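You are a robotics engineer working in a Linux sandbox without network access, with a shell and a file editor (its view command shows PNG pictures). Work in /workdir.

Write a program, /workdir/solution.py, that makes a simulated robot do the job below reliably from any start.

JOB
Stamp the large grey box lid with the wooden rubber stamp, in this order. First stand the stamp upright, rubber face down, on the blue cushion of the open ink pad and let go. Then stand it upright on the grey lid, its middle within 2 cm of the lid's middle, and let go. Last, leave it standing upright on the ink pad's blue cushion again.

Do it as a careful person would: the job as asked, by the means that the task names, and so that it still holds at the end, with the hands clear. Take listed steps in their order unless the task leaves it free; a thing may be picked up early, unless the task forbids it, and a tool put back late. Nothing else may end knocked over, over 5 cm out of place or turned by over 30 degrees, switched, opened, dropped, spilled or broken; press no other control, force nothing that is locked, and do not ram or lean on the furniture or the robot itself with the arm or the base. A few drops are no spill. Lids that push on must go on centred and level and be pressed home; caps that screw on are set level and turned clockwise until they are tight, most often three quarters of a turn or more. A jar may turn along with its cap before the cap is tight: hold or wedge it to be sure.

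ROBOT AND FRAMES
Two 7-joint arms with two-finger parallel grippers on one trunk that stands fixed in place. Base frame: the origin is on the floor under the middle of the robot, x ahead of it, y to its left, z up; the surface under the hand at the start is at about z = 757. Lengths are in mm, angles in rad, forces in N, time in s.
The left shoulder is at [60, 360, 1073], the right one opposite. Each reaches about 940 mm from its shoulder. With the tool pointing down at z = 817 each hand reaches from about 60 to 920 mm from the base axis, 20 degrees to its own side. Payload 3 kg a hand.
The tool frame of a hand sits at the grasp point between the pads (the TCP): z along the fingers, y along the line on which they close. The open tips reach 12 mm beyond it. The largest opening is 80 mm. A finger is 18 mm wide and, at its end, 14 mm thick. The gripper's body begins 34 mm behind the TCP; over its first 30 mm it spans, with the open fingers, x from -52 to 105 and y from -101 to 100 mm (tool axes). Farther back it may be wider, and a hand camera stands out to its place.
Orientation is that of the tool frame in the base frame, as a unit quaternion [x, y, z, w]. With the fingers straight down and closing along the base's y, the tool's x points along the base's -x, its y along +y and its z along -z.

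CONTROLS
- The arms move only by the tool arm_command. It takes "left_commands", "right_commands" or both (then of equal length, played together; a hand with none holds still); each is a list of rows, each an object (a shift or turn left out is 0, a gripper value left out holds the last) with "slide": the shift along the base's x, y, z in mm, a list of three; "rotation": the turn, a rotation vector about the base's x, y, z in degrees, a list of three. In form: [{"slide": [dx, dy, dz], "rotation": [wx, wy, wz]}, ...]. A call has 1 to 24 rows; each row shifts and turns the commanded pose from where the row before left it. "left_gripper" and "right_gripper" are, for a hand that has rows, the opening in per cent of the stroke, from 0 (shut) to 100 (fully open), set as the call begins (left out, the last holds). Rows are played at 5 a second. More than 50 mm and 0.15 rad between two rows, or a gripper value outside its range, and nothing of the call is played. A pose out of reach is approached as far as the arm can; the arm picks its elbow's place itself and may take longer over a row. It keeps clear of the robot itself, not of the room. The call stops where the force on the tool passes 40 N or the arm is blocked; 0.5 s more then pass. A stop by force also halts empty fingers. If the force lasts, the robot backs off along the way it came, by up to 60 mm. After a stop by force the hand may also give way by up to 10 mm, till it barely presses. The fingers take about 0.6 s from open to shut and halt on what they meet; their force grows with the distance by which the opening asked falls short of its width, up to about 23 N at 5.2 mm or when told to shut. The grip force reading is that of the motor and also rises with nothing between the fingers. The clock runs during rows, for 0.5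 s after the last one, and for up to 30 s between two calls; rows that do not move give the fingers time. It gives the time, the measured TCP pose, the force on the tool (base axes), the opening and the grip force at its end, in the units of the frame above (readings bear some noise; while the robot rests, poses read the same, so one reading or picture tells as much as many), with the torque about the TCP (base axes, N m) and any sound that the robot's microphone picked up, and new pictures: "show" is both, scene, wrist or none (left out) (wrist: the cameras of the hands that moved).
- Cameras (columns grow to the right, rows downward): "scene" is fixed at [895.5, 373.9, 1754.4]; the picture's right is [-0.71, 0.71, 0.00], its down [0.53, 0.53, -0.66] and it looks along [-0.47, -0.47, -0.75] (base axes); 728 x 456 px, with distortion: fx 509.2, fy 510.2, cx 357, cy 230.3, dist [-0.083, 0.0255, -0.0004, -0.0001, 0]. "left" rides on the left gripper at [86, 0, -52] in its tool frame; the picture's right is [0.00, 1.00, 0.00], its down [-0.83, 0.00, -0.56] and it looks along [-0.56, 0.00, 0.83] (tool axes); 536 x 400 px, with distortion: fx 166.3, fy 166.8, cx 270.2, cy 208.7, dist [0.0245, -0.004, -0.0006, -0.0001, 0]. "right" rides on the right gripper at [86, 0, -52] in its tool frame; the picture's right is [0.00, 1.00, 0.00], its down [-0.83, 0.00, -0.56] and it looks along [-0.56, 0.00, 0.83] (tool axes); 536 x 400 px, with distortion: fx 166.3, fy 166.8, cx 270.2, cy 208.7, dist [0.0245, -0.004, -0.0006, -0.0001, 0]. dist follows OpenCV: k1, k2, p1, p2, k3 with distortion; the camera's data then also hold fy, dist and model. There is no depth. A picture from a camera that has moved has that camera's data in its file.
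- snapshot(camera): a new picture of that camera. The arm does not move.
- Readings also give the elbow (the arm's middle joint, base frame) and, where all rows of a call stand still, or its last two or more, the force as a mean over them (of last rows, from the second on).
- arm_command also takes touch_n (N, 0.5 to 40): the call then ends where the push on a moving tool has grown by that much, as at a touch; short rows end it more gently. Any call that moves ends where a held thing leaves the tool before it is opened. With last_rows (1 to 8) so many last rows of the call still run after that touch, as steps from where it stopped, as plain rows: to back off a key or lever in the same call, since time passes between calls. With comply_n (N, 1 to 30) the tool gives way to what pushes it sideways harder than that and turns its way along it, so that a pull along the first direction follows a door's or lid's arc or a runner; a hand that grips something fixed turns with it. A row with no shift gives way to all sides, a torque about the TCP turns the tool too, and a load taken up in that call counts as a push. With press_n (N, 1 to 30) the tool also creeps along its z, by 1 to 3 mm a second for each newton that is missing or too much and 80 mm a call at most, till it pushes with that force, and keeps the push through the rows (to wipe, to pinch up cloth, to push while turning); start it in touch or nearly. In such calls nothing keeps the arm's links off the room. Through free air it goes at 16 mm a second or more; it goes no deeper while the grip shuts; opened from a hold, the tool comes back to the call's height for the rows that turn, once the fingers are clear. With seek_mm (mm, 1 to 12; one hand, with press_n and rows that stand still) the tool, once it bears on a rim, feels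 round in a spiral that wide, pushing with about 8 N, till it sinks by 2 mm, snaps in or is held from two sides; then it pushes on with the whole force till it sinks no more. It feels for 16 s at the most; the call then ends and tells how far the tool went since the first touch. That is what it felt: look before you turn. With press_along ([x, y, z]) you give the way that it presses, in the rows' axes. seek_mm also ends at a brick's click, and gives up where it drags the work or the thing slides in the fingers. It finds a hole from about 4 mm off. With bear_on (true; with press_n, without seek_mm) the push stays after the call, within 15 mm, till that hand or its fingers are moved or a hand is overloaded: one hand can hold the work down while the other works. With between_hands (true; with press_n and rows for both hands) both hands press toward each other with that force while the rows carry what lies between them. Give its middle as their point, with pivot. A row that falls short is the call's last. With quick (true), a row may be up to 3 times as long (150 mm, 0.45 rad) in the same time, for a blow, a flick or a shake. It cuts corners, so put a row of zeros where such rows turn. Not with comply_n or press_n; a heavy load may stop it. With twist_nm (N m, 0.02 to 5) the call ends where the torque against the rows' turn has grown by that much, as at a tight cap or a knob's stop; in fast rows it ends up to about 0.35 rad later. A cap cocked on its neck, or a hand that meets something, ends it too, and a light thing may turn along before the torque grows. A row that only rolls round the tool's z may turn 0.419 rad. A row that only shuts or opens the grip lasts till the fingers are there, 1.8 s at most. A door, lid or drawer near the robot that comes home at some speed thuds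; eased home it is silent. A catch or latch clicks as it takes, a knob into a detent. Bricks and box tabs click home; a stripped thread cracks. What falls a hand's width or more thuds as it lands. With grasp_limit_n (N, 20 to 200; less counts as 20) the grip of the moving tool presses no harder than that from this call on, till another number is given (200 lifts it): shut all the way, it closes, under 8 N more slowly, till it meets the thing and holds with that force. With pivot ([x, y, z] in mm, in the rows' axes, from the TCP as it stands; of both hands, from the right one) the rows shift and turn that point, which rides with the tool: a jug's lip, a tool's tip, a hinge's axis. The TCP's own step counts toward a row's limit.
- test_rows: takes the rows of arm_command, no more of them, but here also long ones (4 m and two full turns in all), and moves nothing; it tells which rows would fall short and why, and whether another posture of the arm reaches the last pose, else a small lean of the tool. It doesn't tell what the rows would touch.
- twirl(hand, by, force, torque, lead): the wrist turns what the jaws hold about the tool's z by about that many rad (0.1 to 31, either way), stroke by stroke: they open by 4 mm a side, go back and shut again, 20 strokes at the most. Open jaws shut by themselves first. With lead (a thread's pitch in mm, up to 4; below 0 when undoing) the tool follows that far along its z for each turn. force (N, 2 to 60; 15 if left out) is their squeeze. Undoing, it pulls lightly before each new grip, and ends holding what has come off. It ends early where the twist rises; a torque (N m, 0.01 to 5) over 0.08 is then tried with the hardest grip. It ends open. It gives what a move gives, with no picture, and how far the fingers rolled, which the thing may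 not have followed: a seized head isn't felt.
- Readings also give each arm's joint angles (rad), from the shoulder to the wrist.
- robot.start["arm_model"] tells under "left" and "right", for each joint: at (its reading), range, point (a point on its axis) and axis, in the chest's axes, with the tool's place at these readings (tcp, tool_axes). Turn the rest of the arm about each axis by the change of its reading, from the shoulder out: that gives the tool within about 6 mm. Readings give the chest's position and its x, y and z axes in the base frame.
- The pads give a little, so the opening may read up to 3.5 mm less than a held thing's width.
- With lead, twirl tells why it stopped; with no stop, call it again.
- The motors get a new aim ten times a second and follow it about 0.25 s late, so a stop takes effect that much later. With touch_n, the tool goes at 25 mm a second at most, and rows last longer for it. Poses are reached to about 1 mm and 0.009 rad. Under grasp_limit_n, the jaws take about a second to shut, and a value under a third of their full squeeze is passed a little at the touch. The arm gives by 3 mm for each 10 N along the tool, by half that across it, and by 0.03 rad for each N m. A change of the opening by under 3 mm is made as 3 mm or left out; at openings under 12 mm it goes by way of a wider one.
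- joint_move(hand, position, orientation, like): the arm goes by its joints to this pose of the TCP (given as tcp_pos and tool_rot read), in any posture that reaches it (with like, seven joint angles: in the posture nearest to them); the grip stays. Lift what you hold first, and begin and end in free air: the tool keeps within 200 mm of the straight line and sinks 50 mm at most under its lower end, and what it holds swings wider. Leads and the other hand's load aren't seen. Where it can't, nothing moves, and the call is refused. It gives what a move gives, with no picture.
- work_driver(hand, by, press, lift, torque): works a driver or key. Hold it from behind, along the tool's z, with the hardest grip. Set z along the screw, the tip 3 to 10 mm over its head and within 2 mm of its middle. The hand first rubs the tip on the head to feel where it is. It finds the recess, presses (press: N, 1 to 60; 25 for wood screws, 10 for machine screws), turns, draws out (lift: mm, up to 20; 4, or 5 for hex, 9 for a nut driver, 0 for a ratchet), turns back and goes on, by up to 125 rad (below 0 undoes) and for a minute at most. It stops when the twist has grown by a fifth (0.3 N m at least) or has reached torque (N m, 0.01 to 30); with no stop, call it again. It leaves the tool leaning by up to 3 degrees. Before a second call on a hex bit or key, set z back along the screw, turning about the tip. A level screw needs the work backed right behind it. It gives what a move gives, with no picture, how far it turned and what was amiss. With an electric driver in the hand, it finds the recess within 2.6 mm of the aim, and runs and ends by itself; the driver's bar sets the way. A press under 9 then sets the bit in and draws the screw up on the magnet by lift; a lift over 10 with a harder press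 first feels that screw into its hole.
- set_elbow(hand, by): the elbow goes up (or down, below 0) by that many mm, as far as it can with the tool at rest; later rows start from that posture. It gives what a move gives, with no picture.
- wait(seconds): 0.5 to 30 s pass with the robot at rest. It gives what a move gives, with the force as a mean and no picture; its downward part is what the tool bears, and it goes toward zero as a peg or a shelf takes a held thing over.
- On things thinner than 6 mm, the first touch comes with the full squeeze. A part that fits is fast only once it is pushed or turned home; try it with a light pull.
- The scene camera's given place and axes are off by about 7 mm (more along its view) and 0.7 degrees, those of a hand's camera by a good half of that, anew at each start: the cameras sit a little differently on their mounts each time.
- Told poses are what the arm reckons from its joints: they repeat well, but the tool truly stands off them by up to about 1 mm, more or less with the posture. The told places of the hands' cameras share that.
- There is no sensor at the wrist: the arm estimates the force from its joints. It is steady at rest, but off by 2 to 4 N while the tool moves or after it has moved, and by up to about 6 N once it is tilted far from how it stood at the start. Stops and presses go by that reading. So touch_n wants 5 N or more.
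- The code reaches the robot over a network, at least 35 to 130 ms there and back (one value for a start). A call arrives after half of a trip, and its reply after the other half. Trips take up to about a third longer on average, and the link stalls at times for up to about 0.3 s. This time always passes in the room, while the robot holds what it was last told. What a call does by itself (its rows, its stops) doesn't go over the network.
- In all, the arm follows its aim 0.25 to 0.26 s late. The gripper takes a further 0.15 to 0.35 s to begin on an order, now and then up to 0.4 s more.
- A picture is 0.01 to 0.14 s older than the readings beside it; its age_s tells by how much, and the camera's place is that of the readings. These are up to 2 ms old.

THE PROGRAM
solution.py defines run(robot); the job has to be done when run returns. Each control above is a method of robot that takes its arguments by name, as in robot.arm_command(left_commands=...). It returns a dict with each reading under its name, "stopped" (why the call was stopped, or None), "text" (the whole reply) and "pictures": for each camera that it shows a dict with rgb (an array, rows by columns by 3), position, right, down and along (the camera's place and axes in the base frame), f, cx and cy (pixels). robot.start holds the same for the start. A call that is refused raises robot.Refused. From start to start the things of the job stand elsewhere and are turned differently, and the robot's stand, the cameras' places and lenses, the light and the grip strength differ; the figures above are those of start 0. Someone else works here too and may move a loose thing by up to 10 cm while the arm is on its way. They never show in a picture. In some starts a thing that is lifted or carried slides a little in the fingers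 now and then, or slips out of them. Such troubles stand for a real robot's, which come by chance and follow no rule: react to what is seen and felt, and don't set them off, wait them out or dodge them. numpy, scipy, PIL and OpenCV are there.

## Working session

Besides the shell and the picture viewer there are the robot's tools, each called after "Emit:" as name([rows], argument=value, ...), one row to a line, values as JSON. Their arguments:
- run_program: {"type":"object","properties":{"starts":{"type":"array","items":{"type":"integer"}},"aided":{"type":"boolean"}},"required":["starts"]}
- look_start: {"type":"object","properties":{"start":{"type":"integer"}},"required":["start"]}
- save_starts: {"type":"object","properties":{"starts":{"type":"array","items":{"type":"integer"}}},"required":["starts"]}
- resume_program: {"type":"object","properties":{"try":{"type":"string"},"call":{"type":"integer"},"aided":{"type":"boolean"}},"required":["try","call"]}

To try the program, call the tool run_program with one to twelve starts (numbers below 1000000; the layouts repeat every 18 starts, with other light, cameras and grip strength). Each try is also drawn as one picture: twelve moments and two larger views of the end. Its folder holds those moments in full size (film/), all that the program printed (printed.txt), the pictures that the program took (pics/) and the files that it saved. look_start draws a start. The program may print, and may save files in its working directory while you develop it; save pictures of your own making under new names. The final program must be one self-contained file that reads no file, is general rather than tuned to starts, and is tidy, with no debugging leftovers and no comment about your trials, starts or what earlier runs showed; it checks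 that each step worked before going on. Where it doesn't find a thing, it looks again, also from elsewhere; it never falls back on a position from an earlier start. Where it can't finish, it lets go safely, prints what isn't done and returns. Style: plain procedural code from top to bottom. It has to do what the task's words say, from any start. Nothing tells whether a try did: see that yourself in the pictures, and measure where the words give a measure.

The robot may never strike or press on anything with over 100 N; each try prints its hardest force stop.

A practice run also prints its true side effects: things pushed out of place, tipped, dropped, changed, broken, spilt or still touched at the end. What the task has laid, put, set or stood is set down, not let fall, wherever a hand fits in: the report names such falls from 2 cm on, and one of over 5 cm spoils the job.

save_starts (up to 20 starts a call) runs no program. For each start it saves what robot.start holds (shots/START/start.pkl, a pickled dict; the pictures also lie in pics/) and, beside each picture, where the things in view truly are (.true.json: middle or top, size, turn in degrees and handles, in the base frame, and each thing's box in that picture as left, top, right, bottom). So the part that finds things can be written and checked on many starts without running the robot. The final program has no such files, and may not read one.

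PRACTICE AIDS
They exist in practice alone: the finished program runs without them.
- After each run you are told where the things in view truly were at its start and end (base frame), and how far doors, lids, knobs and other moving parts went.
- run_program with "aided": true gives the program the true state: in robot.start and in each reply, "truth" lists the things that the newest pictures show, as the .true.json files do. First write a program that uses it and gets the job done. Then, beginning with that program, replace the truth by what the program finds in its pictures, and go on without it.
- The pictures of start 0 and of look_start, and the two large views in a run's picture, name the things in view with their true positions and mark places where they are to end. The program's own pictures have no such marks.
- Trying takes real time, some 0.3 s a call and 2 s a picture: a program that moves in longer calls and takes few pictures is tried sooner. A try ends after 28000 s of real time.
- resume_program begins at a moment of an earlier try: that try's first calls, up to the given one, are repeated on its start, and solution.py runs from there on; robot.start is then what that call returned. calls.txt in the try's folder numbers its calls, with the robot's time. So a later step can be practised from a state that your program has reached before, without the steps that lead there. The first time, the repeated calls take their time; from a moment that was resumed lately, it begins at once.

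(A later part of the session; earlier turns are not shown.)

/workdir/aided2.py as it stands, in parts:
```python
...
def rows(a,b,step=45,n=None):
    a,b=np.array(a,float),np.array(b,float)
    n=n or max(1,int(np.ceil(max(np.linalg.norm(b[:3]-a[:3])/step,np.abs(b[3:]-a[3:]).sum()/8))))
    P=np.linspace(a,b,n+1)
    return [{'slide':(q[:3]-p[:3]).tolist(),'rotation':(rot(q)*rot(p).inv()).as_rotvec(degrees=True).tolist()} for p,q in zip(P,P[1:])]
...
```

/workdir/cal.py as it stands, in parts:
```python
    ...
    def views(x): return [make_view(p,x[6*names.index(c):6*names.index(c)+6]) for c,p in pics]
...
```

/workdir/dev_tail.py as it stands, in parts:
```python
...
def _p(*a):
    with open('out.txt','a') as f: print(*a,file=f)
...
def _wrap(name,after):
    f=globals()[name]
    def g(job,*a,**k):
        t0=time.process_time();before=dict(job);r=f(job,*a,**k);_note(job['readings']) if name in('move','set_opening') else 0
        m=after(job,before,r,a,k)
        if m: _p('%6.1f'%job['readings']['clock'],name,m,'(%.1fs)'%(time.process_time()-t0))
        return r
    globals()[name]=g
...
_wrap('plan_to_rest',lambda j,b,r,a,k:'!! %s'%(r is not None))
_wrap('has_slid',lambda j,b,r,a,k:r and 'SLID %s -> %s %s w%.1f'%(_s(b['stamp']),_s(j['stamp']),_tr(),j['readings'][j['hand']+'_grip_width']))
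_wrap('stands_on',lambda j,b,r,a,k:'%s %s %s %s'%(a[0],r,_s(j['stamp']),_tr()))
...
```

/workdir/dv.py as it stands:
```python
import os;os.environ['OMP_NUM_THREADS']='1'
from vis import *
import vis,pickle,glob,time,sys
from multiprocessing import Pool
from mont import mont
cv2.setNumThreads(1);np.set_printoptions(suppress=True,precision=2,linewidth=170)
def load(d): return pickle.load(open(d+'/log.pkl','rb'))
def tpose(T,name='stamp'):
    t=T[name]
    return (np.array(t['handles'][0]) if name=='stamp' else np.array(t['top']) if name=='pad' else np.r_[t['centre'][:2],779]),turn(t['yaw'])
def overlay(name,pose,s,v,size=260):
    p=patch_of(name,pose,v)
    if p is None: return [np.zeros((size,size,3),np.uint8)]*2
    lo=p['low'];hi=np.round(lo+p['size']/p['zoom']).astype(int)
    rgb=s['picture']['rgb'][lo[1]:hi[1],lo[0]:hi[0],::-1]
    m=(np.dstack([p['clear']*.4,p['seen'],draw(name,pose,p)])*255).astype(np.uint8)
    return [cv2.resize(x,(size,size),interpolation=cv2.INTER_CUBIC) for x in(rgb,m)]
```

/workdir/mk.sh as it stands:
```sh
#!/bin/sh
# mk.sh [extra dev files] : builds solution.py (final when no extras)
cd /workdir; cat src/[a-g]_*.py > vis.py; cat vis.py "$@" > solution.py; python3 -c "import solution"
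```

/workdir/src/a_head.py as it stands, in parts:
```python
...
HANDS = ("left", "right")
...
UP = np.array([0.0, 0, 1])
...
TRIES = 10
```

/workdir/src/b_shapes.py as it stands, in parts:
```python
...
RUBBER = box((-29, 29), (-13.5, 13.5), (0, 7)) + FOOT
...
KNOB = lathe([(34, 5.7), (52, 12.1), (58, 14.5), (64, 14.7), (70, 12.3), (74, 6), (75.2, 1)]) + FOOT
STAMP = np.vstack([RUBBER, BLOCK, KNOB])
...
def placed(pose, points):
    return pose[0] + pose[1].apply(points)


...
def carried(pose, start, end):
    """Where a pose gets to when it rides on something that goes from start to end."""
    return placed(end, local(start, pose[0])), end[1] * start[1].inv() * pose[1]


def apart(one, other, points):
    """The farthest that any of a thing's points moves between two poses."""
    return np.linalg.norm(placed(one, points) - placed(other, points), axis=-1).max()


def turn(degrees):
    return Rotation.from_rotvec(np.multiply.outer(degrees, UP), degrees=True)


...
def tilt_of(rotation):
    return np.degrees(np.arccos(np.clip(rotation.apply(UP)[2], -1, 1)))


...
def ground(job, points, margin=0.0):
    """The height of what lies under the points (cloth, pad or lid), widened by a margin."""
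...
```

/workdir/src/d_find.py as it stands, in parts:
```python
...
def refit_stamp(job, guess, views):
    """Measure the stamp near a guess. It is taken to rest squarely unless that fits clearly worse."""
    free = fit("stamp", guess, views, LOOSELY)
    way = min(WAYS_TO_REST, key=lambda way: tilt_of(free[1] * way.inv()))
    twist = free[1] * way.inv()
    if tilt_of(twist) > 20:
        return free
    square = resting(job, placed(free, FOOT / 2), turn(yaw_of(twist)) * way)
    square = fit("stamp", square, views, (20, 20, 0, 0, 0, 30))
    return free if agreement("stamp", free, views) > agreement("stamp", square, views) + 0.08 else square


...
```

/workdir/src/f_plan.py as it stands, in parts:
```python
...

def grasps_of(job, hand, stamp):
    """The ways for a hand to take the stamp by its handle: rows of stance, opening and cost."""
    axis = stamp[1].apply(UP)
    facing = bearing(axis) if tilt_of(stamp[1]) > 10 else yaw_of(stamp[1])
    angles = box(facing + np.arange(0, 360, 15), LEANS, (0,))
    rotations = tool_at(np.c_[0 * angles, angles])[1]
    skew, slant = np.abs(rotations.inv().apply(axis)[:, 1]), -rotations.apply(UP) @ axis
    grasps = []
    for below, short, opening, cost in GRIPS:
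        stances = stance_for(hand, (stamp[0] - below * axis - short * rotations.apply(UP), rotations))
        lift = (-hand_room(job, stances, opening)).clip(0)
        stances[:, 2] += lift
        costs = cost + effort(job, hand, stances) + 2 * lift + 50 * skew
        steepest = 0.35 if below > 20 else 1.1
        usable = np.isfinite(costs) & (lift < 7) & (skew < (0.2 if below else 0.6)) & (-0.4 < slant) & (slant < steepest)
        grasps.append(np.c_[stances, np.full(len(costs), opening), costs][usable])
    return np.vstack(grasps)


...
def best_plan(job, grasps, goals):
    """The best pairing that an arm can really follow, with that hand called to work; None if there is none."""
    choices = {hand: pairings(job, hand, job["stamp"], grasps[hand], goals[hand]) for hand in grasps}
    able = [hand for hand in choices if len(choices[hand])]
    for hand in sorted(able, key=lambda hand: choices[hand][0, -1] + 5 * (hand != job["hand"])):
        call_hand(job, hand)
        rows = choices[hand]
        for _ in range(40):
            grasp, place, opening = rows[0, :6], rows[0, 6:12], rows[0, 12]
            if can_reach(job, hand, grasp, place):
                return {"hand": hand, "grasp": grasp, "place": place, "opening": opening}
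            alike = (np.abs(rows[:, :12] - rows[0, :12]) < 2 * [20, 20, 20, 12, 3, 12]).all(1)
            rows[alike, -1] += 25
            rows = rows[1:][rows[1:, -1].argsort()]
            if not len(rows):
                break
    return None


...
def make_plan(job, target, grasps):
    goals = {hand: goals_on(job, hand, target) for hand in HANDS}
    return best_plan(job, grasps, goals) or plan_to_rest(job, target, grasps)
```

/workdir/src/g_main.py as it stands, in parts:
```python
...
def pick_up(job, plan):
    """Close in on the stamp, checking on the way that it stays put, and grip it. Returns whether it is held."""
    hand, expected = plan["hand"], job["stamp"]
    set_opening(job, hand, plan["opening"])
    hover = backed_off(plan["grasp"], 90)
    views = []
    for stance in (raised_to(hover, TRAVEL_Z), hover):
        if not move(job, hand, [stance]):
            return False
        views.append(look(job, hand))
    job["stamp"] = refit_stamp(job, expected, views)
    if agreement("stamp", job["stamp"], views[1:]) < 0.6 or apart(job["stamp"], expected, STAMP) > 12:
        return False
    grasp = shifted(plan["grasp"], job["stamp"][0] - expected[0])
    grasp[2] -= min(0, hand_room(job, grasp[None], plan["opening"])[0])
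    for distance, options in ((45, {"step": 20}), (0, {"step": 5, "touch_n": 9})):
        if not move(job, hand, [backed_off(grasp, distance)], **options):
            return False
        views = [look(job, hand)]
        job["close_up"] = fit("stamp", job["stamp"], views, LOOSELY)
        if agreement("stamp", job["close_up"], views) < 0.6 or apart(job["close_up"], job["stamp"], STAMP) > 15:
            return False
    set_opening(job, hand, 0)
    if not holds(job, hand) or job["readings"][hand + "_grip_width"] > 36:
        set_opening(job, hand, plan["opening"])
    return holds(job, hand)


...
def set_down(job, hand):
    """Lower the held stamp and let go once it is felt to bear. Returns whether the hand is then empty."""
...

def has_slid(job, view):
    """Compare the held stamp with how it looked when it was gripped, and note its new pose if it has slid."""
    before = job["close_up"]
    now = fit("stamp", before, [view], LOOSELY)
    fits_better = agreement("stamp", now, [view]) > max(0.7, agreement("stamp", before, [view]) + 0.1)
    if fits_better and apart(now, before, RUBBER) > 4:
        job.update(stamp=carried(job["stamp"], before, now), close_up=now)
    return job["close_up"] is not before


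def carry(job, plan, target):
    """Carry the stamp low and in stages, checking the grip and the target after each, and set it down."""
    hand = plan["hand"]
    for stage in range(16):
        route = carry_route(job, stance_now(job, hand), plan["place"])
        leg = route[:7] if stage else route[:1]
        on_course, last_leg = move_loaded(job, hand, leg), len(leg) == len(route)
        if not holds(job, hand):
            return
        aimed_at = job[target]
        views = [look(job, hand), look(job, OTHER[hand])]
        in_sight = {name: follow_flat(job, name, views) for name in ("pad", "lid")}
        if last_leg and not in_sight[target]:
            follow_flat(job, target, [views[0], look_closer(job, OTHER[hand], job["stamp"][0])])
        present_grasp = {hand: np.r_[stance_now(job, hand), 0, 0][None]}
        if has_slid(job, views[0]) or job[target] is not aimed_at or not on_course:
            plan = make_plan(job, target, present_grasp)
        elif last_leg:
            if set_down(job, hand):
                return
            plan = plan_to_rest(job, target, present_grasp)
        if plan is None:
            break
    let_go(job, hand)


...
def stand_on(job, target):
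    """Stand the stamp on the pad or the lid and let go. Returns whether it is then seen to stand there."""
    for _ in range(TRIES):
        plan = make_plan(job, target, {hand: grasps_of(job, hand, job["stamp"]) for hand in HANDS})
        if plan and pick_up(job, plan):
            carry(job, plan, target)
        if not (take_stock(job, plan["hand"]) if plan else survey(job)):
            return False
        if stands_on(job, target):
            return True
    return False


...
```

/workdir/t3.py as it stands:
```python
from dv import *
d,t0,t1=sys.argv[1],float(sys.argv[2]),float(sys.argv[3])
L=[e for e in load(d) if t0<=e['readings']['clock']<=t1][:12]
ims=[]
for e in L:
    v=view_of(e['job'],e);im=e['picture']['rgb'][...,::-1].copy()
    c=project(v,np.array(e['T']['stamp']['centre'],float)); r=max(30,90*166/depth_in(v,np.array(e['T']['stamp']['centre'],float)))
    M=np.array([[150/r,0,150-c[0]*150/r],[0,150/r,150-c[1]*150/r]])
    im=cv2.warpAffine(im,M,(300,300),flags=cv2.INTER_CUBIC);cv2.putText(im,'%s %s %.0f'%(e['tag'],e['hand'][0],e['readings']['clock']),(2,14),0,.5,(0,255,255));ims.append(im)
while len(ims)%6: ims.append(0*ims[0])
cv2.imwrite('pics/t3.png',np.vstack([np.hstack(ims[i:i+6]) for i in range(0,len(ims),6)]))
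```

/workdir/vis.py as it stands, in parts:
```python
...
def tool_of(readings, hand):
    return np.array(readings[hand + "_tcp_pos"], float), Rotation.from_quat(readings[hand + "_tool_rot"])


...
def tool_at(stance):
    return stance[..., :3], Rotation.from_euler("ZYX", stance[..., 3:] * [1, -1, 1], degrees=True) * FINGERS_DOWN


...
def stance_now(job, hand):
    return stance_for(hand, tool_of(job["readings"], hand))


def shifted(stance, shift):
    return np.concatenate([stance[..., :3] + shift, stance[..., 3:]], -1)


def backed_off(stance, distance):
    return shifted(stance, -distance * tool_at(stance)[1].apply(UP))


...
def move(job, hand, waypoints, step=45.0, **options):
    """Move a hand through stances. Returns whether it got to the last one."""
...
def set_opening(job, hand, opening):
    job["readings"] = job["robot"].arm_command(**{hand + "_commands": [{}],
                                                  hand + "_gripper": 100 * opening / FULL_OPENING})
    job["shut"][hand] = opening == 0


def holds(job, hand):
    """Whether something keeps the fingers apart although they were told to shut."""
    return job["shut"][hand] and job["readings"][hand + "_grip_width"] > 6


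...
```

View /workdir/pics/t3.png

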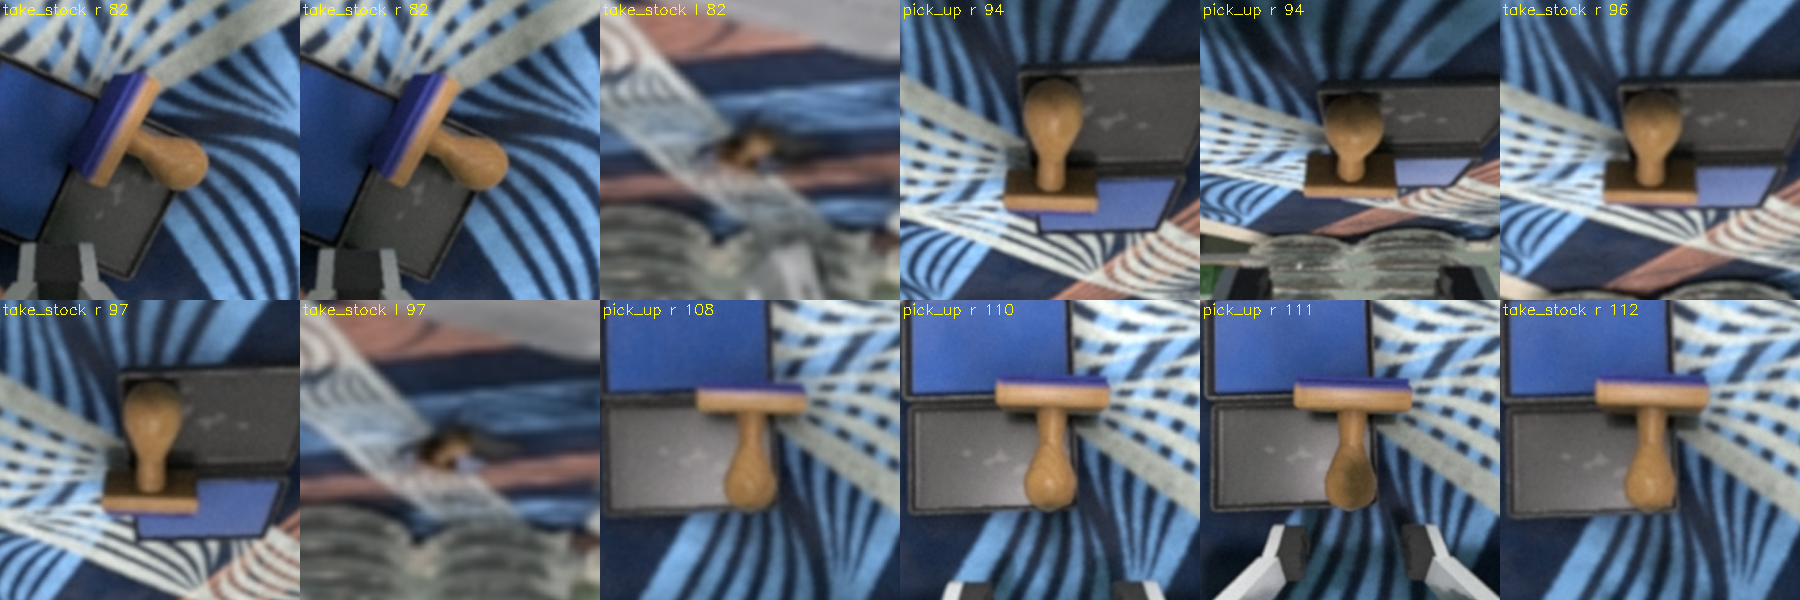

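```bash
cd /workdir && cat > ed.py <<'E'
def sub(f,a,b):
    s=open(f).read(); assert s.count(a)==1,(f,a,s.count(a)); open(f,'w').write(s.replace(a,b))
E
python3 - <<'E'
from ed import sub
sub('src/d_find.py','''    """Measure the stamp near a guess. It is taken to rest squarely unless that fits clearly worse."""''',
'''    """Measure the stamp near a guess. On level ground it is taken to rest squarely, unless that fits clearly worse."""''')
sub('src/d_find.py','''    if tilt_of(twist) > 20:
''','''    if tilt_of(twist) > 20 or np.ptp(ground(job, placed(free, STAMP))) > 5:
''')
sub('src/f_plan.py','''def grasps_of(job, hand, stamp):
''','''def alike(stances, other):
    return (np.abs(stances - other) < (20, 20, 20, 25, 6, 12)).all(1)


def grasps_of(job, hand, stamp, missed=()):
''')
sub('src/f_plan.py','''2 * lift + 50 * skew
''','''2 * lift + 50 * skew
        costs += 30 * sum(alike(stances, grasp) for grasp in missed)
''')
sub('src/f_plan.py','''                return {"hand": hand, "grasp": grasp, "place": place, "opening": opening}
            alike = (np.abs(rows[:, :12] - rows[0, :12]) < 2 * [20, 20, 20, 12, 3, 12]).all(1)
            rows[alike, -1] += 25
''','''                return {"hand": hand, "grasp": grasp, "place": place, "opening": opening,
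                        "goal": carried(job["stamp"], tool_at(grasp), tool_at(place))}
            rows[:, -1] += 8 * alike(rows[:, :6], grasp) + 12 * alike(rows[:, 6:12], place)
''')
sub('src/g_main.py','apart(job["stamp"], expected, STAMP) > 12','apart(job["stamp"], expected, KNOB) > 15')
sub('src/g_main.py','apart(job["close_up"], job["stamp"], STAMP) > 15','apart(job["close_up"], job["stamp"], KNOB) > 12')
sub('src/g_main.py','def has_slid(job, view):','def follow_load(job, view):')
sub('src/g_main.py','''    return job["close_up"] is not before
''','')
sub('src/g_main.py','''        if has_slid(job, views[0]) or job[target] is not aimed_at or not on_course:
''','''        follow_load(job, views[0])
        landing = carried(job["stamp"], tool_of(job["readings"], hand), tool_at(plan["place"]))
        if apart(landing, plan["goal"], RUBBER) > 4 or job[target] is not aimed_at or not on_course:
''')
sub('src/g_main.py','''    for _ in range(TRIES):
        plan = make_plan(job, target, {hand: grasps_of(job, hand, job["stamp"]) for hand in HANDS})
        if plan and pick_up(job, plan):
            carry(job, plan, target)
''','''    missed = []
    for _ in range(TRIES):
        plan = make_plan(job, target, {hand: grasps_of(job, hand, job["stamp"], missed) for hand in HANDS})
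        if plan and pick_up(job, plan):
            carry(job, plan, target)
        elif plan:
            missed.append(plan["grasp"])
''')
sub('dev_tail.py',"_wrap('has_slid',lambda j,b,r,a,k:r and","_wrap('follow_load',lambda j,b,r,a,k:j['stamp'] is not b['stamp'] and")
E
cat > dev_drop.py <<'E'

# dev harness: knock the stamp over once during a carry
_ml=move_loaded;_H={'n':0}
def move_loaded(job,hand,waypoints,**options):
    r=_ml(job,hand,waypoints,**options)
    if 'rng' not in _H:
        _H['rng']=np.random.default_rng(int(abs(sum(job['robot'].start['pictures']['scene']['position']))*10));_H['at']=_H['rng'].integers(1,12)
    if not options: _H['n']+=1
    if not options and _H['n']==_H['at'] and holds(job,hand):
        g=_H['rng'];s=stance_now(job,hand);keep=job['stamp']
        set_down(job,hand);t=stance_now(job,hand);d=turn(g.uniform(0,360)).apply([1,0,0])
        up=shifted(backed_off(t,45),20*UP);move(job,hand,[backed_off(t,45),up]);set_opening(job,hand,0)
        move(job,hand,[shifted(t,65*UP-42*d),shifted(t,16*UP-42*d)]);move(job,hand,[shifted(t,16*UP+25*d),shifted(t,50*UP+25*d)],step=35)
        job['stamp']=keep
        _p('       HARNESS DROP')
    return r
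E
./mk.sh dev_tail.py dev_drop.py
cat > rep.sh <<'E'
#!/bin/sh
# rep.sh RUN : compact event report
for d in runs/$1_start*; do echo "== $d refusals $(grep -c can_reach $d/out.txt)"; grep -E "HARNESS|stands_on|pick_up False|SLID|MOVED|SHORT|left the|!!|survey False" $d/out.txt | sed -E 's/ +/ /g; s/\.[0-9]?([] ,])/\1/g; s/\([0-9.]+s\)//' | cut -c1-${2:-130}; done
E
chmod +x rep.sh
```

```text
(no output)
```

Emit:
run_program(starts=[0,1,2,3,5,6,7,9,10,11,12,15], aided=true)

```text
start 0: the program ran to its end; ended at 149 s after 141 calls; force stops 0; side effects: none; picture: runs/013_start0/film.png
truly, at the start (base frame, mm): rubber stamp middle [676.0, -395.0, 799.0], turned -90.0 degrees; ink pad top [535.0, -340.0, 774.0], turned 174.0 degrees; box lid middle [559.0, 117.0, 772.0], turned -37.0 degrees; lollipop gift pack middle [422.0, -858.0, 900.0], turned -5.0 degrees; lollipop gift pack middle [422.0, -855.0, 860.0], turned 180.0 degrees; lollipop gift pack middle [422.0, -851.0, 820.0], turned -10.0 degrees; lollipop gift pack middle [422.0, -850.0, 780.0], turned 180.0 degrees; wrapper scrap middle [950.0, -66.0, 760.0], its own corners [[943.0, -56.0, 760.0], [945.0, -78.0, 760.0], [956.0, -77.0, 760.0], [955.0, -55.0, 760.0]], 100% lying open; ink pad middle [532.0, -376.0, 768.0], turned 174.0 degrees; lollipop gift pack middle [692.0, -810.0, 980.0], turned 10.0 degrees
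truly, at the end (base frame, mm): rubber stamp middle [536.0, -341.0, 813.0], turned -8.0 degrees; ink pad top [535.0, -340.0, 774.0], turned 174.0 degrees; box lid middle [559.0, 117.0, 772.0], turned -37.0 degrees; ink pad middle [532.0, -376.0, 768.0], turned 174.0 degrees

start 1: the program ran to its end; ended at 160 s after 144 calls; force stops 0; side effects: none; picture: runs/013_start1/film.png
truly, at the start (base frame, mm): rubber stamp middle [866.0, -79.0, 799.0], turned -90.0 degrees; ink pad top [479.0, -187.0, 774.0], turned 165.0 degrees; box lid middle [574.0, 63.0, 772.0], turned 169.0 degrees; ink pad middle [469.0, -222.0, 768.0], turned 165.0 degrees
truly, at the end (base frame, mm): rubber stamp middle [479.0, -187.0, 813.0], turned -17.0 degrees; ink pad top [479.0, -187.0, 774.0], turned 165.0 degrees; box lid middle [574.0, 63.0, 772.0], turned 169.0 degrees; ink pad middle [469.0, -222.0, 768.0], turned 165.0 degrees

start 2: the program ran to its end; ended at 156 s after 138 calls; force stops 0; side effects: none; picture: runs/013_start2/film.png
truly, at the start (base frame, mm): rubber stamp middle [647.0, -312.0, 799.0], turned -90.0 degrees; ink pad top [556.0, -161.0, 774.0], turned -18.0 degrees; box lid middle [640.0, 173.0, 772.0], turned -5.0 degrees; ink pad middle [567.0, -126.0, 768.0], turned -18.0 degrees
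truly, at the end (base frame, mm): rubber stamp middle [556.0, -159.0, 813.0], turned -18.0 degrees; ink pad top [556.0, -161.0, 774.0], turned -18.0 degrees; box lid middle [640.0, 173.0, 772.0], turned -5.0 degrees; lollipop gift pack middle [472.0, -758.0, 900.0], turned -5.0 degrees; lollipop gift pack middle [472.0, -755.0, 860.0], turned 180.0 degrees; lollipop gift pack middle [472.0, -751.0, 820.0], turned -10.0 degrees; lollipop gift pack middle [742.0, -710.0, 980.0], turned 10.0 degrees; lollipop gift pack middle [472.0, -750.0, 780.0], turned 180.0 degrees; lollipop gift pack middle [742.0, -715.0, 940.0], turned 178.0 degrees; lollipop gift pack middle [742.0, -724.0, 900.0], turned 5.0 degrees; lollipop gift pack middle [742.0, -727.0, 860.0], turned -170.0 degrees; lollipop gift pack middle [734.0, -728.0, 820.0], turned 170.0 degrees

start 3: the program ran to its end; ended at 154 s after 135 calls; force stops 0; side effects: none; picture: runs/013_start3/film.png
truly, at the start (base frame, mm): rubber stamp middle [852.0, -233.0, 799.0], turned -90.0 degrees; ink pad top [749.0, -81.0, 774.0], turned -93.0 degrees; box lid middle [649.0, 256.0, 772.0], turned -121.0 degrees; lollipop gift pack middle [522.0, -808.0, 900.0], turned -5.0 degrees; lollipop gift pack middle [522.0, -805.0, 860.0], turned -180.0 degrees; lollipop gift pack middle [522.0, -801.0, 820.0], turned -10.0 degrees; lollipop gift pack middle [522.0, -800.0, 780.0], turned 180.0 degrees; lollipop gift pack middle [792.0, -760.0, 980.0], turned 10.0 degrees; lollipop gift pack middle [792.0, -765.0, 940.0], turned 178.0 degrees; lollipop gift pack middle [792.0, -774.0, 900.0], turned 5.0 degrees; lollipop gift pack middle [792.0, -777.0, 860.0], turned -170.0 degrees; lollipop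 gift pack middle [784.0, -778.0, 820.0], turned 170.0 degrees
truly, at the end (base frame, mm): rubber stamp middle [747.0, -80.0, 813.0], turned -93.0 degrees; ink pad top [749.0, -81.0, 774.0], turned -93.0 degrees; box lid middle [649.0, 256.0, 772.0], turned -121.0 degrees; lollipop gift pack middle [522.0, -808.0, 900.0], turned -5.0 degrees; lollipop gift pack middle [522.0, -805.0, 860.0], turned -180.0 degrees; lollipop gift pack middle [522.0, -801.0, 820.0], turned -10.0 degrees; lollipop gift pack middle [522.0, -800.0, 780.0], turned 180.0 degrees; lollipop gift pack middle [792.0, -760.0, 980.0], turned 10.0 degrees; lollipop gift pack middle [792.0, -765.0, 940.0], turned 178.0 degrees

start 5: the program ran to its end; ended at 178 s after 190 calls; force stops 0; side effects: none; picture: runs/013_start5/film.png
truly, at the start (base frame, mm): rubber stamp middle [584.0, -214.0, 799.0], turned -90.0 degrees; ink pad top [753.0, -351.0, 774.0], turned -14.0 degrees; box lid middle [631.0, 251.0, 772.0], turned 88.0 degrees; ink pad middle [762.0, -316.0, 768.0], turned -14.0 degrees
truly, at the end (base frame, mm): rubber stamp middle [754.0, -359.0, 813.0], turned -9.0 degrees; ink pad top [756.0, -359.0, 774.0], turned -9.0 degrees; box lid middle [631.0, 251.0, 772.0], turned 88.0 degrees; ink pad middle [762.0, -324.0, 768.0], turned -9.0 degrees

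start 6: the program ran to its end; ended at 215 s after 194 calls; force stops 0; side effects: none; picture: runs/013_start6/film.png
truly, at the start (base frame, mm): rubber stamp middle [904.0, -358.0, 799.0], turned -90.0 degrees; ink pad top [642.0, -248.0, 774.0], turned 110.0 degrees; box lid middle [758.0, 216.0, 772.0], turned -98.0 degrees; ink pad middle [608.0, -260.0, 768.0], turned 110.0 degrees
truly, at the end (base frame, mm): rubber stamp middle [643.0, -247.0, 813.0], turned 110.0 degrees; ink pad top [642.0, -248.0, 774.0], turned 110.0 degrees; box lid middle [758.0, 216.0, 772.0], turned -98.0 degrees; lollipop gift pack middle [522.0, -858.0, 900.0], turned -5.0 degrees; lollipop gift pack middle [522.0, -855.0, 860.0], turned 180.0 degrees; lollipop gift pack middle [522.0, -851.0, 820.0], turned -10.0 degrees; lollipop gift pack middle [522.0, -850.0, 780.0], turned 180.0 degrees; lollipop gift pack middle [792.0, -810.0, 980.0], turned 10.0 degrees

start 7: the program ran to its end; ended at 169 s after 168 calls; force stops 0; side effects: none; picture: runs/013_start7/film.png
truly, at the start (base frame, mm): rubber stamp middle [682.0, -210.0, 799.0], turned -90.0 degrees; ink pad top [542.0, -117.0, 774.0], turned 22.0 degrees; box lid middle [704.0, 261.0, 772.0], turned 76.0 degrees; ink pad middle [529.0, -83.0, 768.0], turned 22.0 degrees
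truly, at the end (base frame, mm): rubber stamp middle [541.0, -118.0, 813.0], turned -158.0 degrees; ink pad top [542.0, -117.0, 774.0], turned 22.0 degrees; box lid middle [704.0, 261.0, 772.0], turned 76.0 degrees; lollipop gift pack middle [472.0, -808.0, 900.0], turned -5.0 degrees; lollipop gift pack middle [472.0, -805.0, 860.0], turned -180.0 degrees; lollipop gift pack middle [472.0, -801.0, 820.0], turned -10.0 degrees; lollipop gift pack middle [742.0, -760.0, 980.0], turned 10.0 degrees; lollipop gift pack middle [472.0, -800.0, 780.0], turned 180.0 degrees; lollipop gift pack middle [742.0, -765.0, 940.0], turned 178.0 degrees; lollipop gift pack middle [742.0, -774.0, 900.0], turned 5.0 degrees; ink pad middle [529.0, -83.0, 768.0], turned 22.0 degrees; lollipop gift pack middle [742.0, -777.0, 860.0], turned -170.0 degrees

start 9: the program ran to its end; ended at 164 s after 156 calls; force stops 0; side effects: none; picture: runs/013_start9/film.png
truly, at the start (base frame, mm): rubber stamp middle [734.0, -356.0, 799.0], turned -90.0 degrees; ink pad top [639.0, -232.0, 774.0], turned -5.0 degrees; box lid middle [673.0, 69.0, 772.0], turned -178.0 degrees; lollipop gift pack middle [472.0, -858.0, 900.0], turned -5.0 degrees; lollipop gift pack middle [472.0, -855.0, 860.0], turned 180.0 degrees; lollipop gift pack middle [472.0, -851.0, 820.0], turned -10.0 degrees; lollipop gift pack middle [472.0, -850.0, 780.0], turned 180.0 degrees; ink pad middle [642.0, -196.0, 768.0], turned -5.0 degrees
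truly, at the end (base frame, mm): rubber stamp middle [635.0, -234.0, 813.0], turned -4.0 degrees; ink pad top [636.0, -234.0, 774.0], turned -4.0 degrees; box lid middle [673.0, 69.0, 772.0], turned -178.0 degrees; ink pad middle [638.0, -198.0, 768.0], turned -4.0 degrees; empty spare bag middle [477.0, 883.0, 757.0]

start 10: the program ran to its end; ended at 147 s after 136 calls; force stops 0; side effects: none; picture: runs/013_start10/film.png
truly, at the start (base frame, mm): rubber stamp middle [601.0, -262.0, 799.0], turned -90.0 degrees; ink pad top [513.0, -76.0, 774.0], turned -35.0 degrees; box lid middle [560.0, 241.0, 772.0], turned 177.0 degrees; ink pad middle [534.0, -46.0, 768.0], turned -35.0 degrees
truly, at the end (base frame, mm): rubber stamp middle [512.0, -75.0, 813.0], turned -35.0 degrees; ink pad top [513.0, -76.0, 774.0], turned -35.0 degrees; box lid middle [560.0, 241.0, 772.0], turned 177.0 degrees; lollipop gift pack middle [422.0, -808.0, 900.0], turned -5.0 degrees; lollipop gift pack middle [422.0, -805.0, 860.0], turned 180.0 degrees; lollipop gift pack middle [692.0, -760.0, 980.0], turned 10.0 degrees; lollipop gift pack middle [422.0, -801.0, 820.0], turned -10.0 degrees; lollipop gift pack middle [692.0, -765.0, 940.0], turned 178.0 degrees; lollipop gift pack middle [692.0, -774.0, 900.0], turned 5.0 degrees; lollipop gift pack middle [422.0, -800.0, 780.0], turned 180.0 degrees; lollipop gift pack middle [692.0, -777.0, 860.0], turned -170.0 degrees; ink pad middle [534.0, -46.0, 768.0], turned -35.0 degrees; lollipop gift pack middle [684.0, -778.0, 820.0], turned 170.0 degrees; lollipop gift pack middle [678.0, -789.0, 780.0], turned 180.0 degrees

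start 11: the program ran to its end; ended at 150 s after 148 calls; force stops 0; side effects: none; picture: runs/013_start11/film.png
truly, at the start (base frame, mm): rubber stamp middle [826.0, -205.0, 799.0], turned -90.0 degrees; ink pad top [543.0, -373.0, 774.0], turned -116.0 degrees; box lid middle [514.0, 247.0, 772.0], turned 101.0 degrees; ink pad middle [576.0, -389.0, 768.0], turned -116.0 degrees; lollipop gift pack middle [692.0, -760.0, 980.0], turned 10.0 degrees; lollipop gift pack middle [692.0, -765.0, 940.0], turned 178.0 degrees; lollipop gift pack middle [692.0, -774.0, 900.0], turned 5.0 degrees; lollipop gift pack middle [692.0, -777.0, 860.0], turned -170.0 degrees
truly, at the end (base frame, mm): rubber stamp middle [544.0, -373.0, 813.0], turned -116.0 degrees; ink pad top [543.0, -373.0, 774.0], turned -116.0 degrees; box lid middle [514.0, 247.0, 772.0], turned 101.0 degrees; ink pad middle [576.0, -389.0, 768.0], turned -116.0 degrees

start 12: the program ran to its end; ended at 154 s after 142 calls; force stops 0; side effects: none; picture: runs/013_start12/film.png
truly, at the start (base frame, mm): rubber stamp middle [602.0, -127.0, 799.0], turned -90.0 degrees; ink pad top [684.0, -299.0, 774.0], turned 19.0 degrees; box lid middle [603.0, 162.0, 772.0], turned 24.0 degrees; ink pad middle [672.0, -265.0, 768.0], turned 19.0 degrees
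truly, at the end (base frame, mm): rubber stamp middle [685.0, -299.0, 813.0], turned -161.0 degrees; ink pad top [684.0, -299.0, 774.0], turned 19.0 degrees; box lid middle [603.0, 162.0, 772.0], turned 24.0 degrees; ink pad middle [672.0, -265.0, 768.0], turned 19.0 degrees

start 15: the program ran to its end; ended at 151 s after 138 calls; force stops 0; side effects: none; picture: runs/013_start15/film.png
truly, at the start (base frame, mm): rubber stamp middle [741.0, -312.0, 799.0], turned -90.0 degrees; ink pad top [689.0, -137.0, 774.0], turned -83.0 degrees; box lid middle [685.0, 219.0, 772.0], turned -112.0 degrees; lollipop gift pack middle [472.0, -858.0, 900.0], turned -5.0 degrees; lollipop gift pack middle [472.0, -855.0, 860.0], turned 180.0 degrees; lollipop gift pack middle [472.0, -851.0, 820.0], turned -10.0 degrees; lollipop gift pack middle [472.0, -850.0, 780.0], turned 180.0 degrees; lollipop gift pack middle [742.0, -810.0, 980.0], turned 10.0 degrees; lollipop gift pack middle [742.0, -815.0, 940.0], turned 178.0 degrees; lollipop gift pack middle [742.0, -824.0, 900.0], turned 5.0 degrees
truly, at the end (base frame, mm): rubber stamp middle [688.0, -136.0, 813.0], turned -84.0 degrees; ink pad top [689.0, -137.0, 774.0], turned -83.0 degrees; box lid middle [685.0, 219.0, 772.0], turned -112.0 degrees; lollipop gift pack middle [472.0, -858.0, 900.0], turned -5.0 degrees; lollipop gift pack middle [472.0, -855.0, 860.0], turned 180.0 degrees; lollipop gift pack middle [472.0, -851.0, 820.0], turned -10.0 degrees; lollipop gift pack middle [742.0, -810.0, 980.0], turned 10.0 degrees; lollipop gift pack middle [472.0, -850.0, 780.0], turned 180.0 degrees; lollipop gift pack middle [742.0, -815.0, 940.0], turned 178.0 degrees; lollipop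 gift pack middle [742.0, -824.0, 900.0], turned 5.0 degrees
```

```bash
cd /workdir && ./rep.sh 013 | grep -v "True"
```

```text
== runs/013_start0 refusals 0
 HARNESS DROP
 117 stands_on pad False [603 138 840] y20 t0 TRUE [603, 139, 840] y18 t0 
== runs/013_start1 refusals 0
 HARNESS DROP
 105 stands_on lid False [618 26 839] y155 t0 TRUE [617, 25, 840] y-26 t0 
== runs/013_start10 refusals 0
 81 follow_flat MOVED lid [559 241 778] y177 t0 -> [561 238 778] y1 t0 TRUE [560, 241, 772] y177 t0 
 HARNESS DROP
 119 stands_on pad False [506 141 839] y-2 t0 TRUE [505, 142, 840] y-2 t0 
== runs/013_start11 refusals 0
 HARNESS DROP
 116 stands_on pad False [508 194 840] y-109 t0 TRUE [508, 194, 840] y-108 t0 
== runs/013_start12 refusals 0
 HARNESS DROP
 95 stands_on lid False [575 112 840] y-163 t0 TRUE [575, 112, 840] y-162 t0 
== runs/013_start15 refusals 0
 HARNESS DROP
 120 stands_on pad False [718 140 840] y91 t0 TRUE [717, 141, 840] y-91 t0 
== runs/013_start2 refusals 0
 HARNESS DROP
 100 stands_on lid False [672 135 839] y-6 t0 TRUE [671, 136, 840] y-4 t0 
== runs/013_start3 refusals 0
 HARNESS DROP
 100 stands_on lid False [653 173 839] y-85 t0 TRUE [653, 174, 840] y-85 t0 
== runs/013_start5 refusals 3
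 HARNESS DROP
 82 stands_on lid False [ 775 -338 835] y-19 t0 TRUE [776, -339, 835] y-18 t0 
 133 follow_load SLID [ 705 -120 834] y-9 t0 -> [ 693 -136 825] y-17 t18 TRUE [690, -159, 816] y-24 t38 w28 
 134 move right at [ 707 -120 824 36 20 -0 ] wanted [ 738 -238 835 39 11 -2] F[2, 1, -0] the held thing left the tool; t 
 136 stands_on pad False [ 675 -190 775] y-22 t89 TRUE [676, -191, 776] y-24 t89 
 145 pick_up False w60 f0 [ 675 -189 775] y-24 t89 TRUE [656, -238, 776] y-24 t89 
 148 stands_on pad False [ 656 -237 775] y-23 t89 TRUE [656, -238, 776] y-24 t89 
 162 follow_flat MOVED pad [ 752 -350 774] y-13 t0 -> [ 755 -359 774] y-10 t0 TRUE [756, -359, 774] y-9 tNone 
 162 follow_load SLID [ 745 -342 851] y-14 t7 -> [ 744 -344 840] y-7 t5 TRUE [745, -344, 837] y-4 t4 w30 
 165 follow_load SLID [ 755 -359 848] y0 t0 -> [ 753 -360 837 ] y1 t1 TRUE [754, -360, 835] y1 t0 w29 
== runs/013_start6 refusals 7
 HARNESS DROP
 59 stands_on pad False [ 821 -360 785] y-92 t88 TRUE [827, -358, 776] y-92 t89 
 100 look_closer !! 
 102 move right at [ 640 -249 826 20 42 -0] wanted [ 640 -249 811 20 43 -0] F[2, -0, 0] SHORT 
 118 follow_load SLID [ 620 -205 849 ] y-124 t0 -> [ 617 -202 851] y-123 t2 TRUE [609, -197, 849] y-125 t9 w22 
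 120 follow_flat MOVED pad [ 642 -249 774] y110 t0 -> [ 640 -251 774] y111 t0 TRUE [642, -248, 774] y110 tNone 
 133 look_closer !! 
 135 move right at [ 633 -253 825 21 42 -1] wanted [ 633 -253 809 21 42 -1] F[0, 0, -0] SHORT 
 167 follow_flat MOVED pad [ 640 -251 774] y111 t0 -> [ 643 -247 774] y110 t0 TRUE [642, -248, 774] y110 tNone 
 212 follow_flat MOVED lid [759 216 779] y84 t0 -> [757 213 779] y82 t0 TRUE [758, 216, 772] y-98 t0 
== runs/013_start7 refusals 7
 HARNESS DROP
 58 stands_on pad False [ 759 -213 775] y-90 t89 TRUE [759, -213, 776] y-90 t89 
 68 pick_up False w43 f0 [ 758 -213 775] y-89 t89 TRUE [706, -223, 776] y-90 t89 
 71 stands_on pad False [ 706 -223 775] y-89 t89 TRUE [706, -223, 776] y-90 t89 
== runs/013_start9 refusals 1
 HARNESS DROP
 95 stands_on lid False [ 660 -160 797 ] y174 t76 TRUE [664, -162, 780] y-5 t86 
 102 pick_up False w60 f0 [ 663 -164 783] y175 t85 TRUE [664, -162, 780] y-5 t86 
 105 stands_on lid False [ 663 -167 788] y175 t83 TRUE [664, -162, 780] y-5 t86 
 153 follow_flat MOVED pad [ 638 -231 774 ] y-5 t0 -> [ 635 -233 774 ] y-3 t0 TRUE [636, -234, 774] y-4 tNone 
```

```bash
cd /workdir && echo; awk '$1>134 && $1<149' runs/013_start5/cmds.txt | cut -c1-150;  awk '$1>58 && $1<72' runs/013_start7/cmds.txt | cut -c1-150; grep -v can_reach runs/013_start7/out.txt | awk '$1>58 && $1<72' | cut -c1-200; grep -v can_reach runs/013_start6/out.txt | awk '$1>58 && $1<190' | cut -c1-200; grep "out of reach" runs/013_start6/cmds.txt | cut -c1-400; python3 t3.py runs/013_start7 57 72
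```

```text
134.5 right 7 {} [707.0, -120.7, 824.9] w 0.0 f 26.3 F [2.7, 1.2, -0.9] J [0.131, 0.688, 0.218, 1.897, -0.065, 0.239, -0.304] stopped in row 1 (right 
135.6 right 3 {} [687.1, -135.6, 889.8] w 0.0 f 26.2 F [2.6, 2.3, 0.7] J [0.068, 0.497, 0.272, 2.021, -0.031, 0.305, -0.33] None | []
136.9 right 3 {} [687.4, -134.7, 990.5] w 0.0 f 26.7 F [1.1, 3.0, 0.3] J [0.028, 0.319, 0.318, 1.991, 0.024, 0.513, -0.346] None | []
141.0 right 1 {'right_gripper': np.float64(75.0)} [687.3, -134.3, 990.5] w 60.1 f 0.1 F [0.6, 2.5, 0.8] J [0.03, 0.319, 0.318, 1.991, 0.023, 0.511, -0
142.7 right 5 {} [665.1, -217.5, 950.0] w 60.1 f 0.2 F [1.9, 1.8, 0.2] J [-0.429, 0.344, 0.63, 2.117, 0.447, 0.52, -1.398] None | []
144.0 right 3 {} [665.1, -216.8, 856.5] w 60.1 f 0.0 F [1.8, 2.2, 1.1] J [-0.382, 0.557, 0.588, 2.11, 0.403, 0.349, -1.456] None | []
145.3 right 3 {} [672.2, -196.9, 816.5] w 60.1 f 0.0 F [2.1, -0.7, 1.1] J [-0.312, 0.672, 0.553, 2.056, 0.375, 0.265, -1.436] None | []
146.6 right 3 {} [659.8, -227.8, 878.7] w 60.1 f 0.1 F [3.6, 1.2, -2.1] J [-0.436, 0.492, 0.627, 2.147, 0.421, 0.374, -1.461] None | []
148.0 right 3 {} [659.5, -227.6, 989.9] w 60.1 f 0.0 F [3.6, 1.9, -1.4] J [-0.499, 0.251, 0.675, 2.121, 0.466, 0.616, -1.395] None | []
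58.5 right 2 {} [707.2, -219.0, 990.0] w 0.0 f 29.5 F [-0.9, -2.4, 0.6] J [0.208, 0.421, 0.009, 1.698, -0.005, 1.025, -0.822] None | []
62.3 right 1 {'right_gripper': np.float64(55.0)} [707.2, -218.5, 989.8] w 43.6 f 0.1 F [-1.5, -1.9, 0.6] J [0.209, 0.422, 0.009, 1.698, -0.005, 1.025,
65.8 right 15 {} [775.0, -218.2, 949.8] w 43.6 f 0.0 F [0.5, -2.1, 3.0] J [0.005, 0.831, 0.276, 1.129, -0.127, 1.36, -2.627] None | []
67.0 right 2 {} [774.8, -218.1, 863.6] w 43.6 f 0.1 F [-0.8, -0.1, 0.0] J [0.003, 0.932, 0.269, 1.178, -0.145, 1.215, -2.627] None | []
68.3 right 3 {} [766.3, -215.3, 819.5] w 43.6 f 0.1 F [0.0, 0.2, 2.8] J [0.005, 0.967, 0.265, 1.234, -0.159, 1.124, -2.625] None | []
69.7 right 3 {} [777.5, -218.7, 888.2] w 43.6 f 0.1 F [0.5, 0.2, -1.3] J [-0.002, 0.911, 0.281, 1.152, -0.148, 1.262, -2.632] None | []
71.1 right 3 {} [777.9, -218.9, 991.0] w 43.6 f 0.1 F [0.9, -1.4, 0.3] J [0.0, 0.827, 0.3, 1.033, -0.136, 1.463, -2.632] None | []
  58.5 stands_on pad False [ 759.4 -213.8  775.1] y-90 t89 TRUE [759.0, -213.0, 776.0] y-90 t89 (0.0s)
  58.5 make_plan pad right [ 759.4 -213.8  775.1  164.7   10.     0. ] -> [ 542.2 -117.2  834.9   58.8  -71.5  -54.5] o44 from [ 759.4 -213.8  775.1] y-90 t89 TRUE [759.0, -213.0, 776.0] y-90 t89 (0.3
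  68.3 pick_up False w43.6 f0 [ 758.9 -213.3  775.1] y-89 t89 TRUE [706.0, -223.0, 776.0] y-90 t89 (0.2s)
  71.1 stands_on pad False [ 706.3 -223.5  775.1] y-89 t89 TRUE [706.0, -223.0, 776.0] y-90 t89 (0.0s)
  71.1 make_plan pad right [ 693.3 -223.6  776.2  180.6   28.     0. ] -> [ 541.7 -116.   821.9  112.1  -61.    -0. ] o60 from [ 706.3 -223.5  775.1] y-89 t89 TRUE [706.0, -223.0, 776.0] y-90 t89 (0.5
  59.5 stands_on pad False [ 821.  -360.9  785.6] y-92 t88 TRUE [827.0, -358.0, 776.0] y-92 t89 (0.0s)
  59.5 make_plan pad right [ 834.  -361.3  785.   178.4  -38.     0. ] -> [ 642.1 -249.   822.1   19.5   49.5   -0. ] o60 from [ 821.  -360.9  785.6] y-92 t88 TRUE [827.0, -358.0, 776.0] y-92 t89 (0.4
  78.3 pick_up True w24.4 f27 [ 825.3 -360.5  788.6] y-92 t81 TRUE [827.0, -358.0, 776.0] y-92 t89 (0.3s)
  79.0 make_plan pad right [ 838.1 -361.   794.2  178.3  -38.2   -0.1] -> [ 640.1 -249.8  822.4   20.    42.9   -0.2] o0 from [ 825.3 -360.7  794.1] y-92 t81 TRUE [827.0, -359.0, 782.0] y-91 t89 (0.1s
 100.1 look_closer !! (0.0s)
 102.1 move right at [ 640.4 -249.1  826.7   20.5   42.7   -0.6] wanted [ 640.2 -249.4  811.8   20.3   43.2   -0.2] F[2.4, -0.3, 0.2] SHORT (0.0s)
 102.1 plan_to_rest !! True (8.1s)
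 112.4 make_plan pad right [ 585.6 -135.4  820.6   52.1   43.1    0.5] -> [ 644.5 -248.   822.6  199.7   43.2    0.3] o0 from [ 587.1 -133.3  833. ] y143 t0 TRUE [595.0, -123.0, 830.0] y143 t8 (0.1s)
 118.1 follow_load SLID [ 620.6 -205.6  849. ] y-124 t0 -> [ 617.  -202.2  851.7] y-123 t2 TRUE [609.0, -197.0, 849.0] y-125 t9 w22.3 (0.1s)
 118.1 make_plan pad right [ 622.8 -207.   836.6  145.1   43.2    0.7] -> [ 634.7 -251.3  820.1   19.9   42.3   -1.8] o0 from [ 617.  -202.2  851.7] y-123 t2 TRUE [609.0, -197.0, 849.0] y-125 t9 (0.1s
 120.5 follow_flat MOVED pad [ 642.1 -249.   774.1] y110 t0 -> [ 640.7 -251.2  774.1] y111 t0 TRUE [642.0, -248.0, 774.0] y110 tNone (0.4s)
 120.5 make_plan pad right [ 626.4 -222.   834.7  100.7   43.1   -0.6] -> [ 633.4 -253.7  820.1   21.4   42.3   -1.8] o0 from [ 625.5 -214.6  849.8] y-168 t1 TRUE [624.0, -206.0, 847.0] y-171 t9 (0.1s
 133.6 look_closer !! (0.0s)
 135.6 move right at [ 633.3 -253.6  825.1   21.    42.2   -1.6] wanted [ 633.4 -253.5  809.4   21.    42.3   -1.6] F[0.9, 0.1, -0.6] SHORT (0.0s)
 137.2 move right at [ 634.6 -253.9  822.7   20.9   41.9   -1.4] wanted [ 633.3 -253.6  809.4   21.    42.2   -1.6] F[1.0, 0.0, -0.1]  the force on the tool changed b (0.0s)
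 141.6 stands_on pad True [ 639.3 -251.   835.1] y105 t0 TRUE [640.0, -250.0, 835.0] y106 t0 (0.0s)
 153.9 make_plan lid left [ 639.3 -251.   822.1  -45.    20.     0. ] -> [759.5 216.6 827.1 -26.4  20.    0. ] o60 from [ 639.3 -251.   835.1] y105 t0 TRUE [640.0, -250.0, 835.0] y106 t0 (2.8s)
 166.3 pick_up True w26.7 f26 [ 641.4 -252.   835.1] y108 t0 TRUE [640.0, -250.0, 835.0] y106 t0 (0.3s)
 167.1 follow_flat MOVED pad [ 640.7 -251.2  774.1] y111 t0 -> [ 643.2 -247.8  774.1] y110 t0 TRUE [642.0, -248.0, 774.0] y110 tNone (0.0s)
 179.6 move left at [759.9 216.8 826.8 -26.5  20.3   0.4] wanted [759.5 216.9 815.5 -26.5  20.2   0.3] F[-1.4, -1.8, -0.5]  the force on the tool changed b (0.0s)
 183.1 stands_on lid True [759.5 218.1 840.1] y124 t0 TRUE [757.0, 218.0, 840.0] y125 t0 (0.0s)
 183.1 make_plan pad left [759.5 218.1 827.1 -25.6  20.    0. ] -> [ 643.2 -247.8  822.1  -39.9   20.     0. ] o60 from [759.5 218.1 840.1] y124 t0 TRUE [757.0, 218.0, 840.0] y125 t0 (1.7s)
102.1 right 10 {'touch_n': 6} [640.4, -249.1, 826.7] w 24.1 f 26.2 F [2.4, -0.3, 0.2] J [-0.234, 0.644, 0.401, 2.389, 0.019, -0.569, -0.367] None | ['right hand out of reach, approached as far as the arm can: row 5 (row 5: joint 6 at its end (1 is at the shoulder); short by 3.0 mm and 0.0 rad)']
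135.6 right 10 {'touch_n': 6} [633.3, -253.6, 825.1] w 18.6 f 26.2 F [0.9, 0.1, -0.6] J [-0.225, 0.634, 0.393, 2.41, 0.035, -0.579, -0.38] None | ['right hand out of reach, approached as far as the arm can: row 5 (row 5: joint 6 at its end (1 is at the shoulder); short by 3.0 mm and 0.0 rad)']
```

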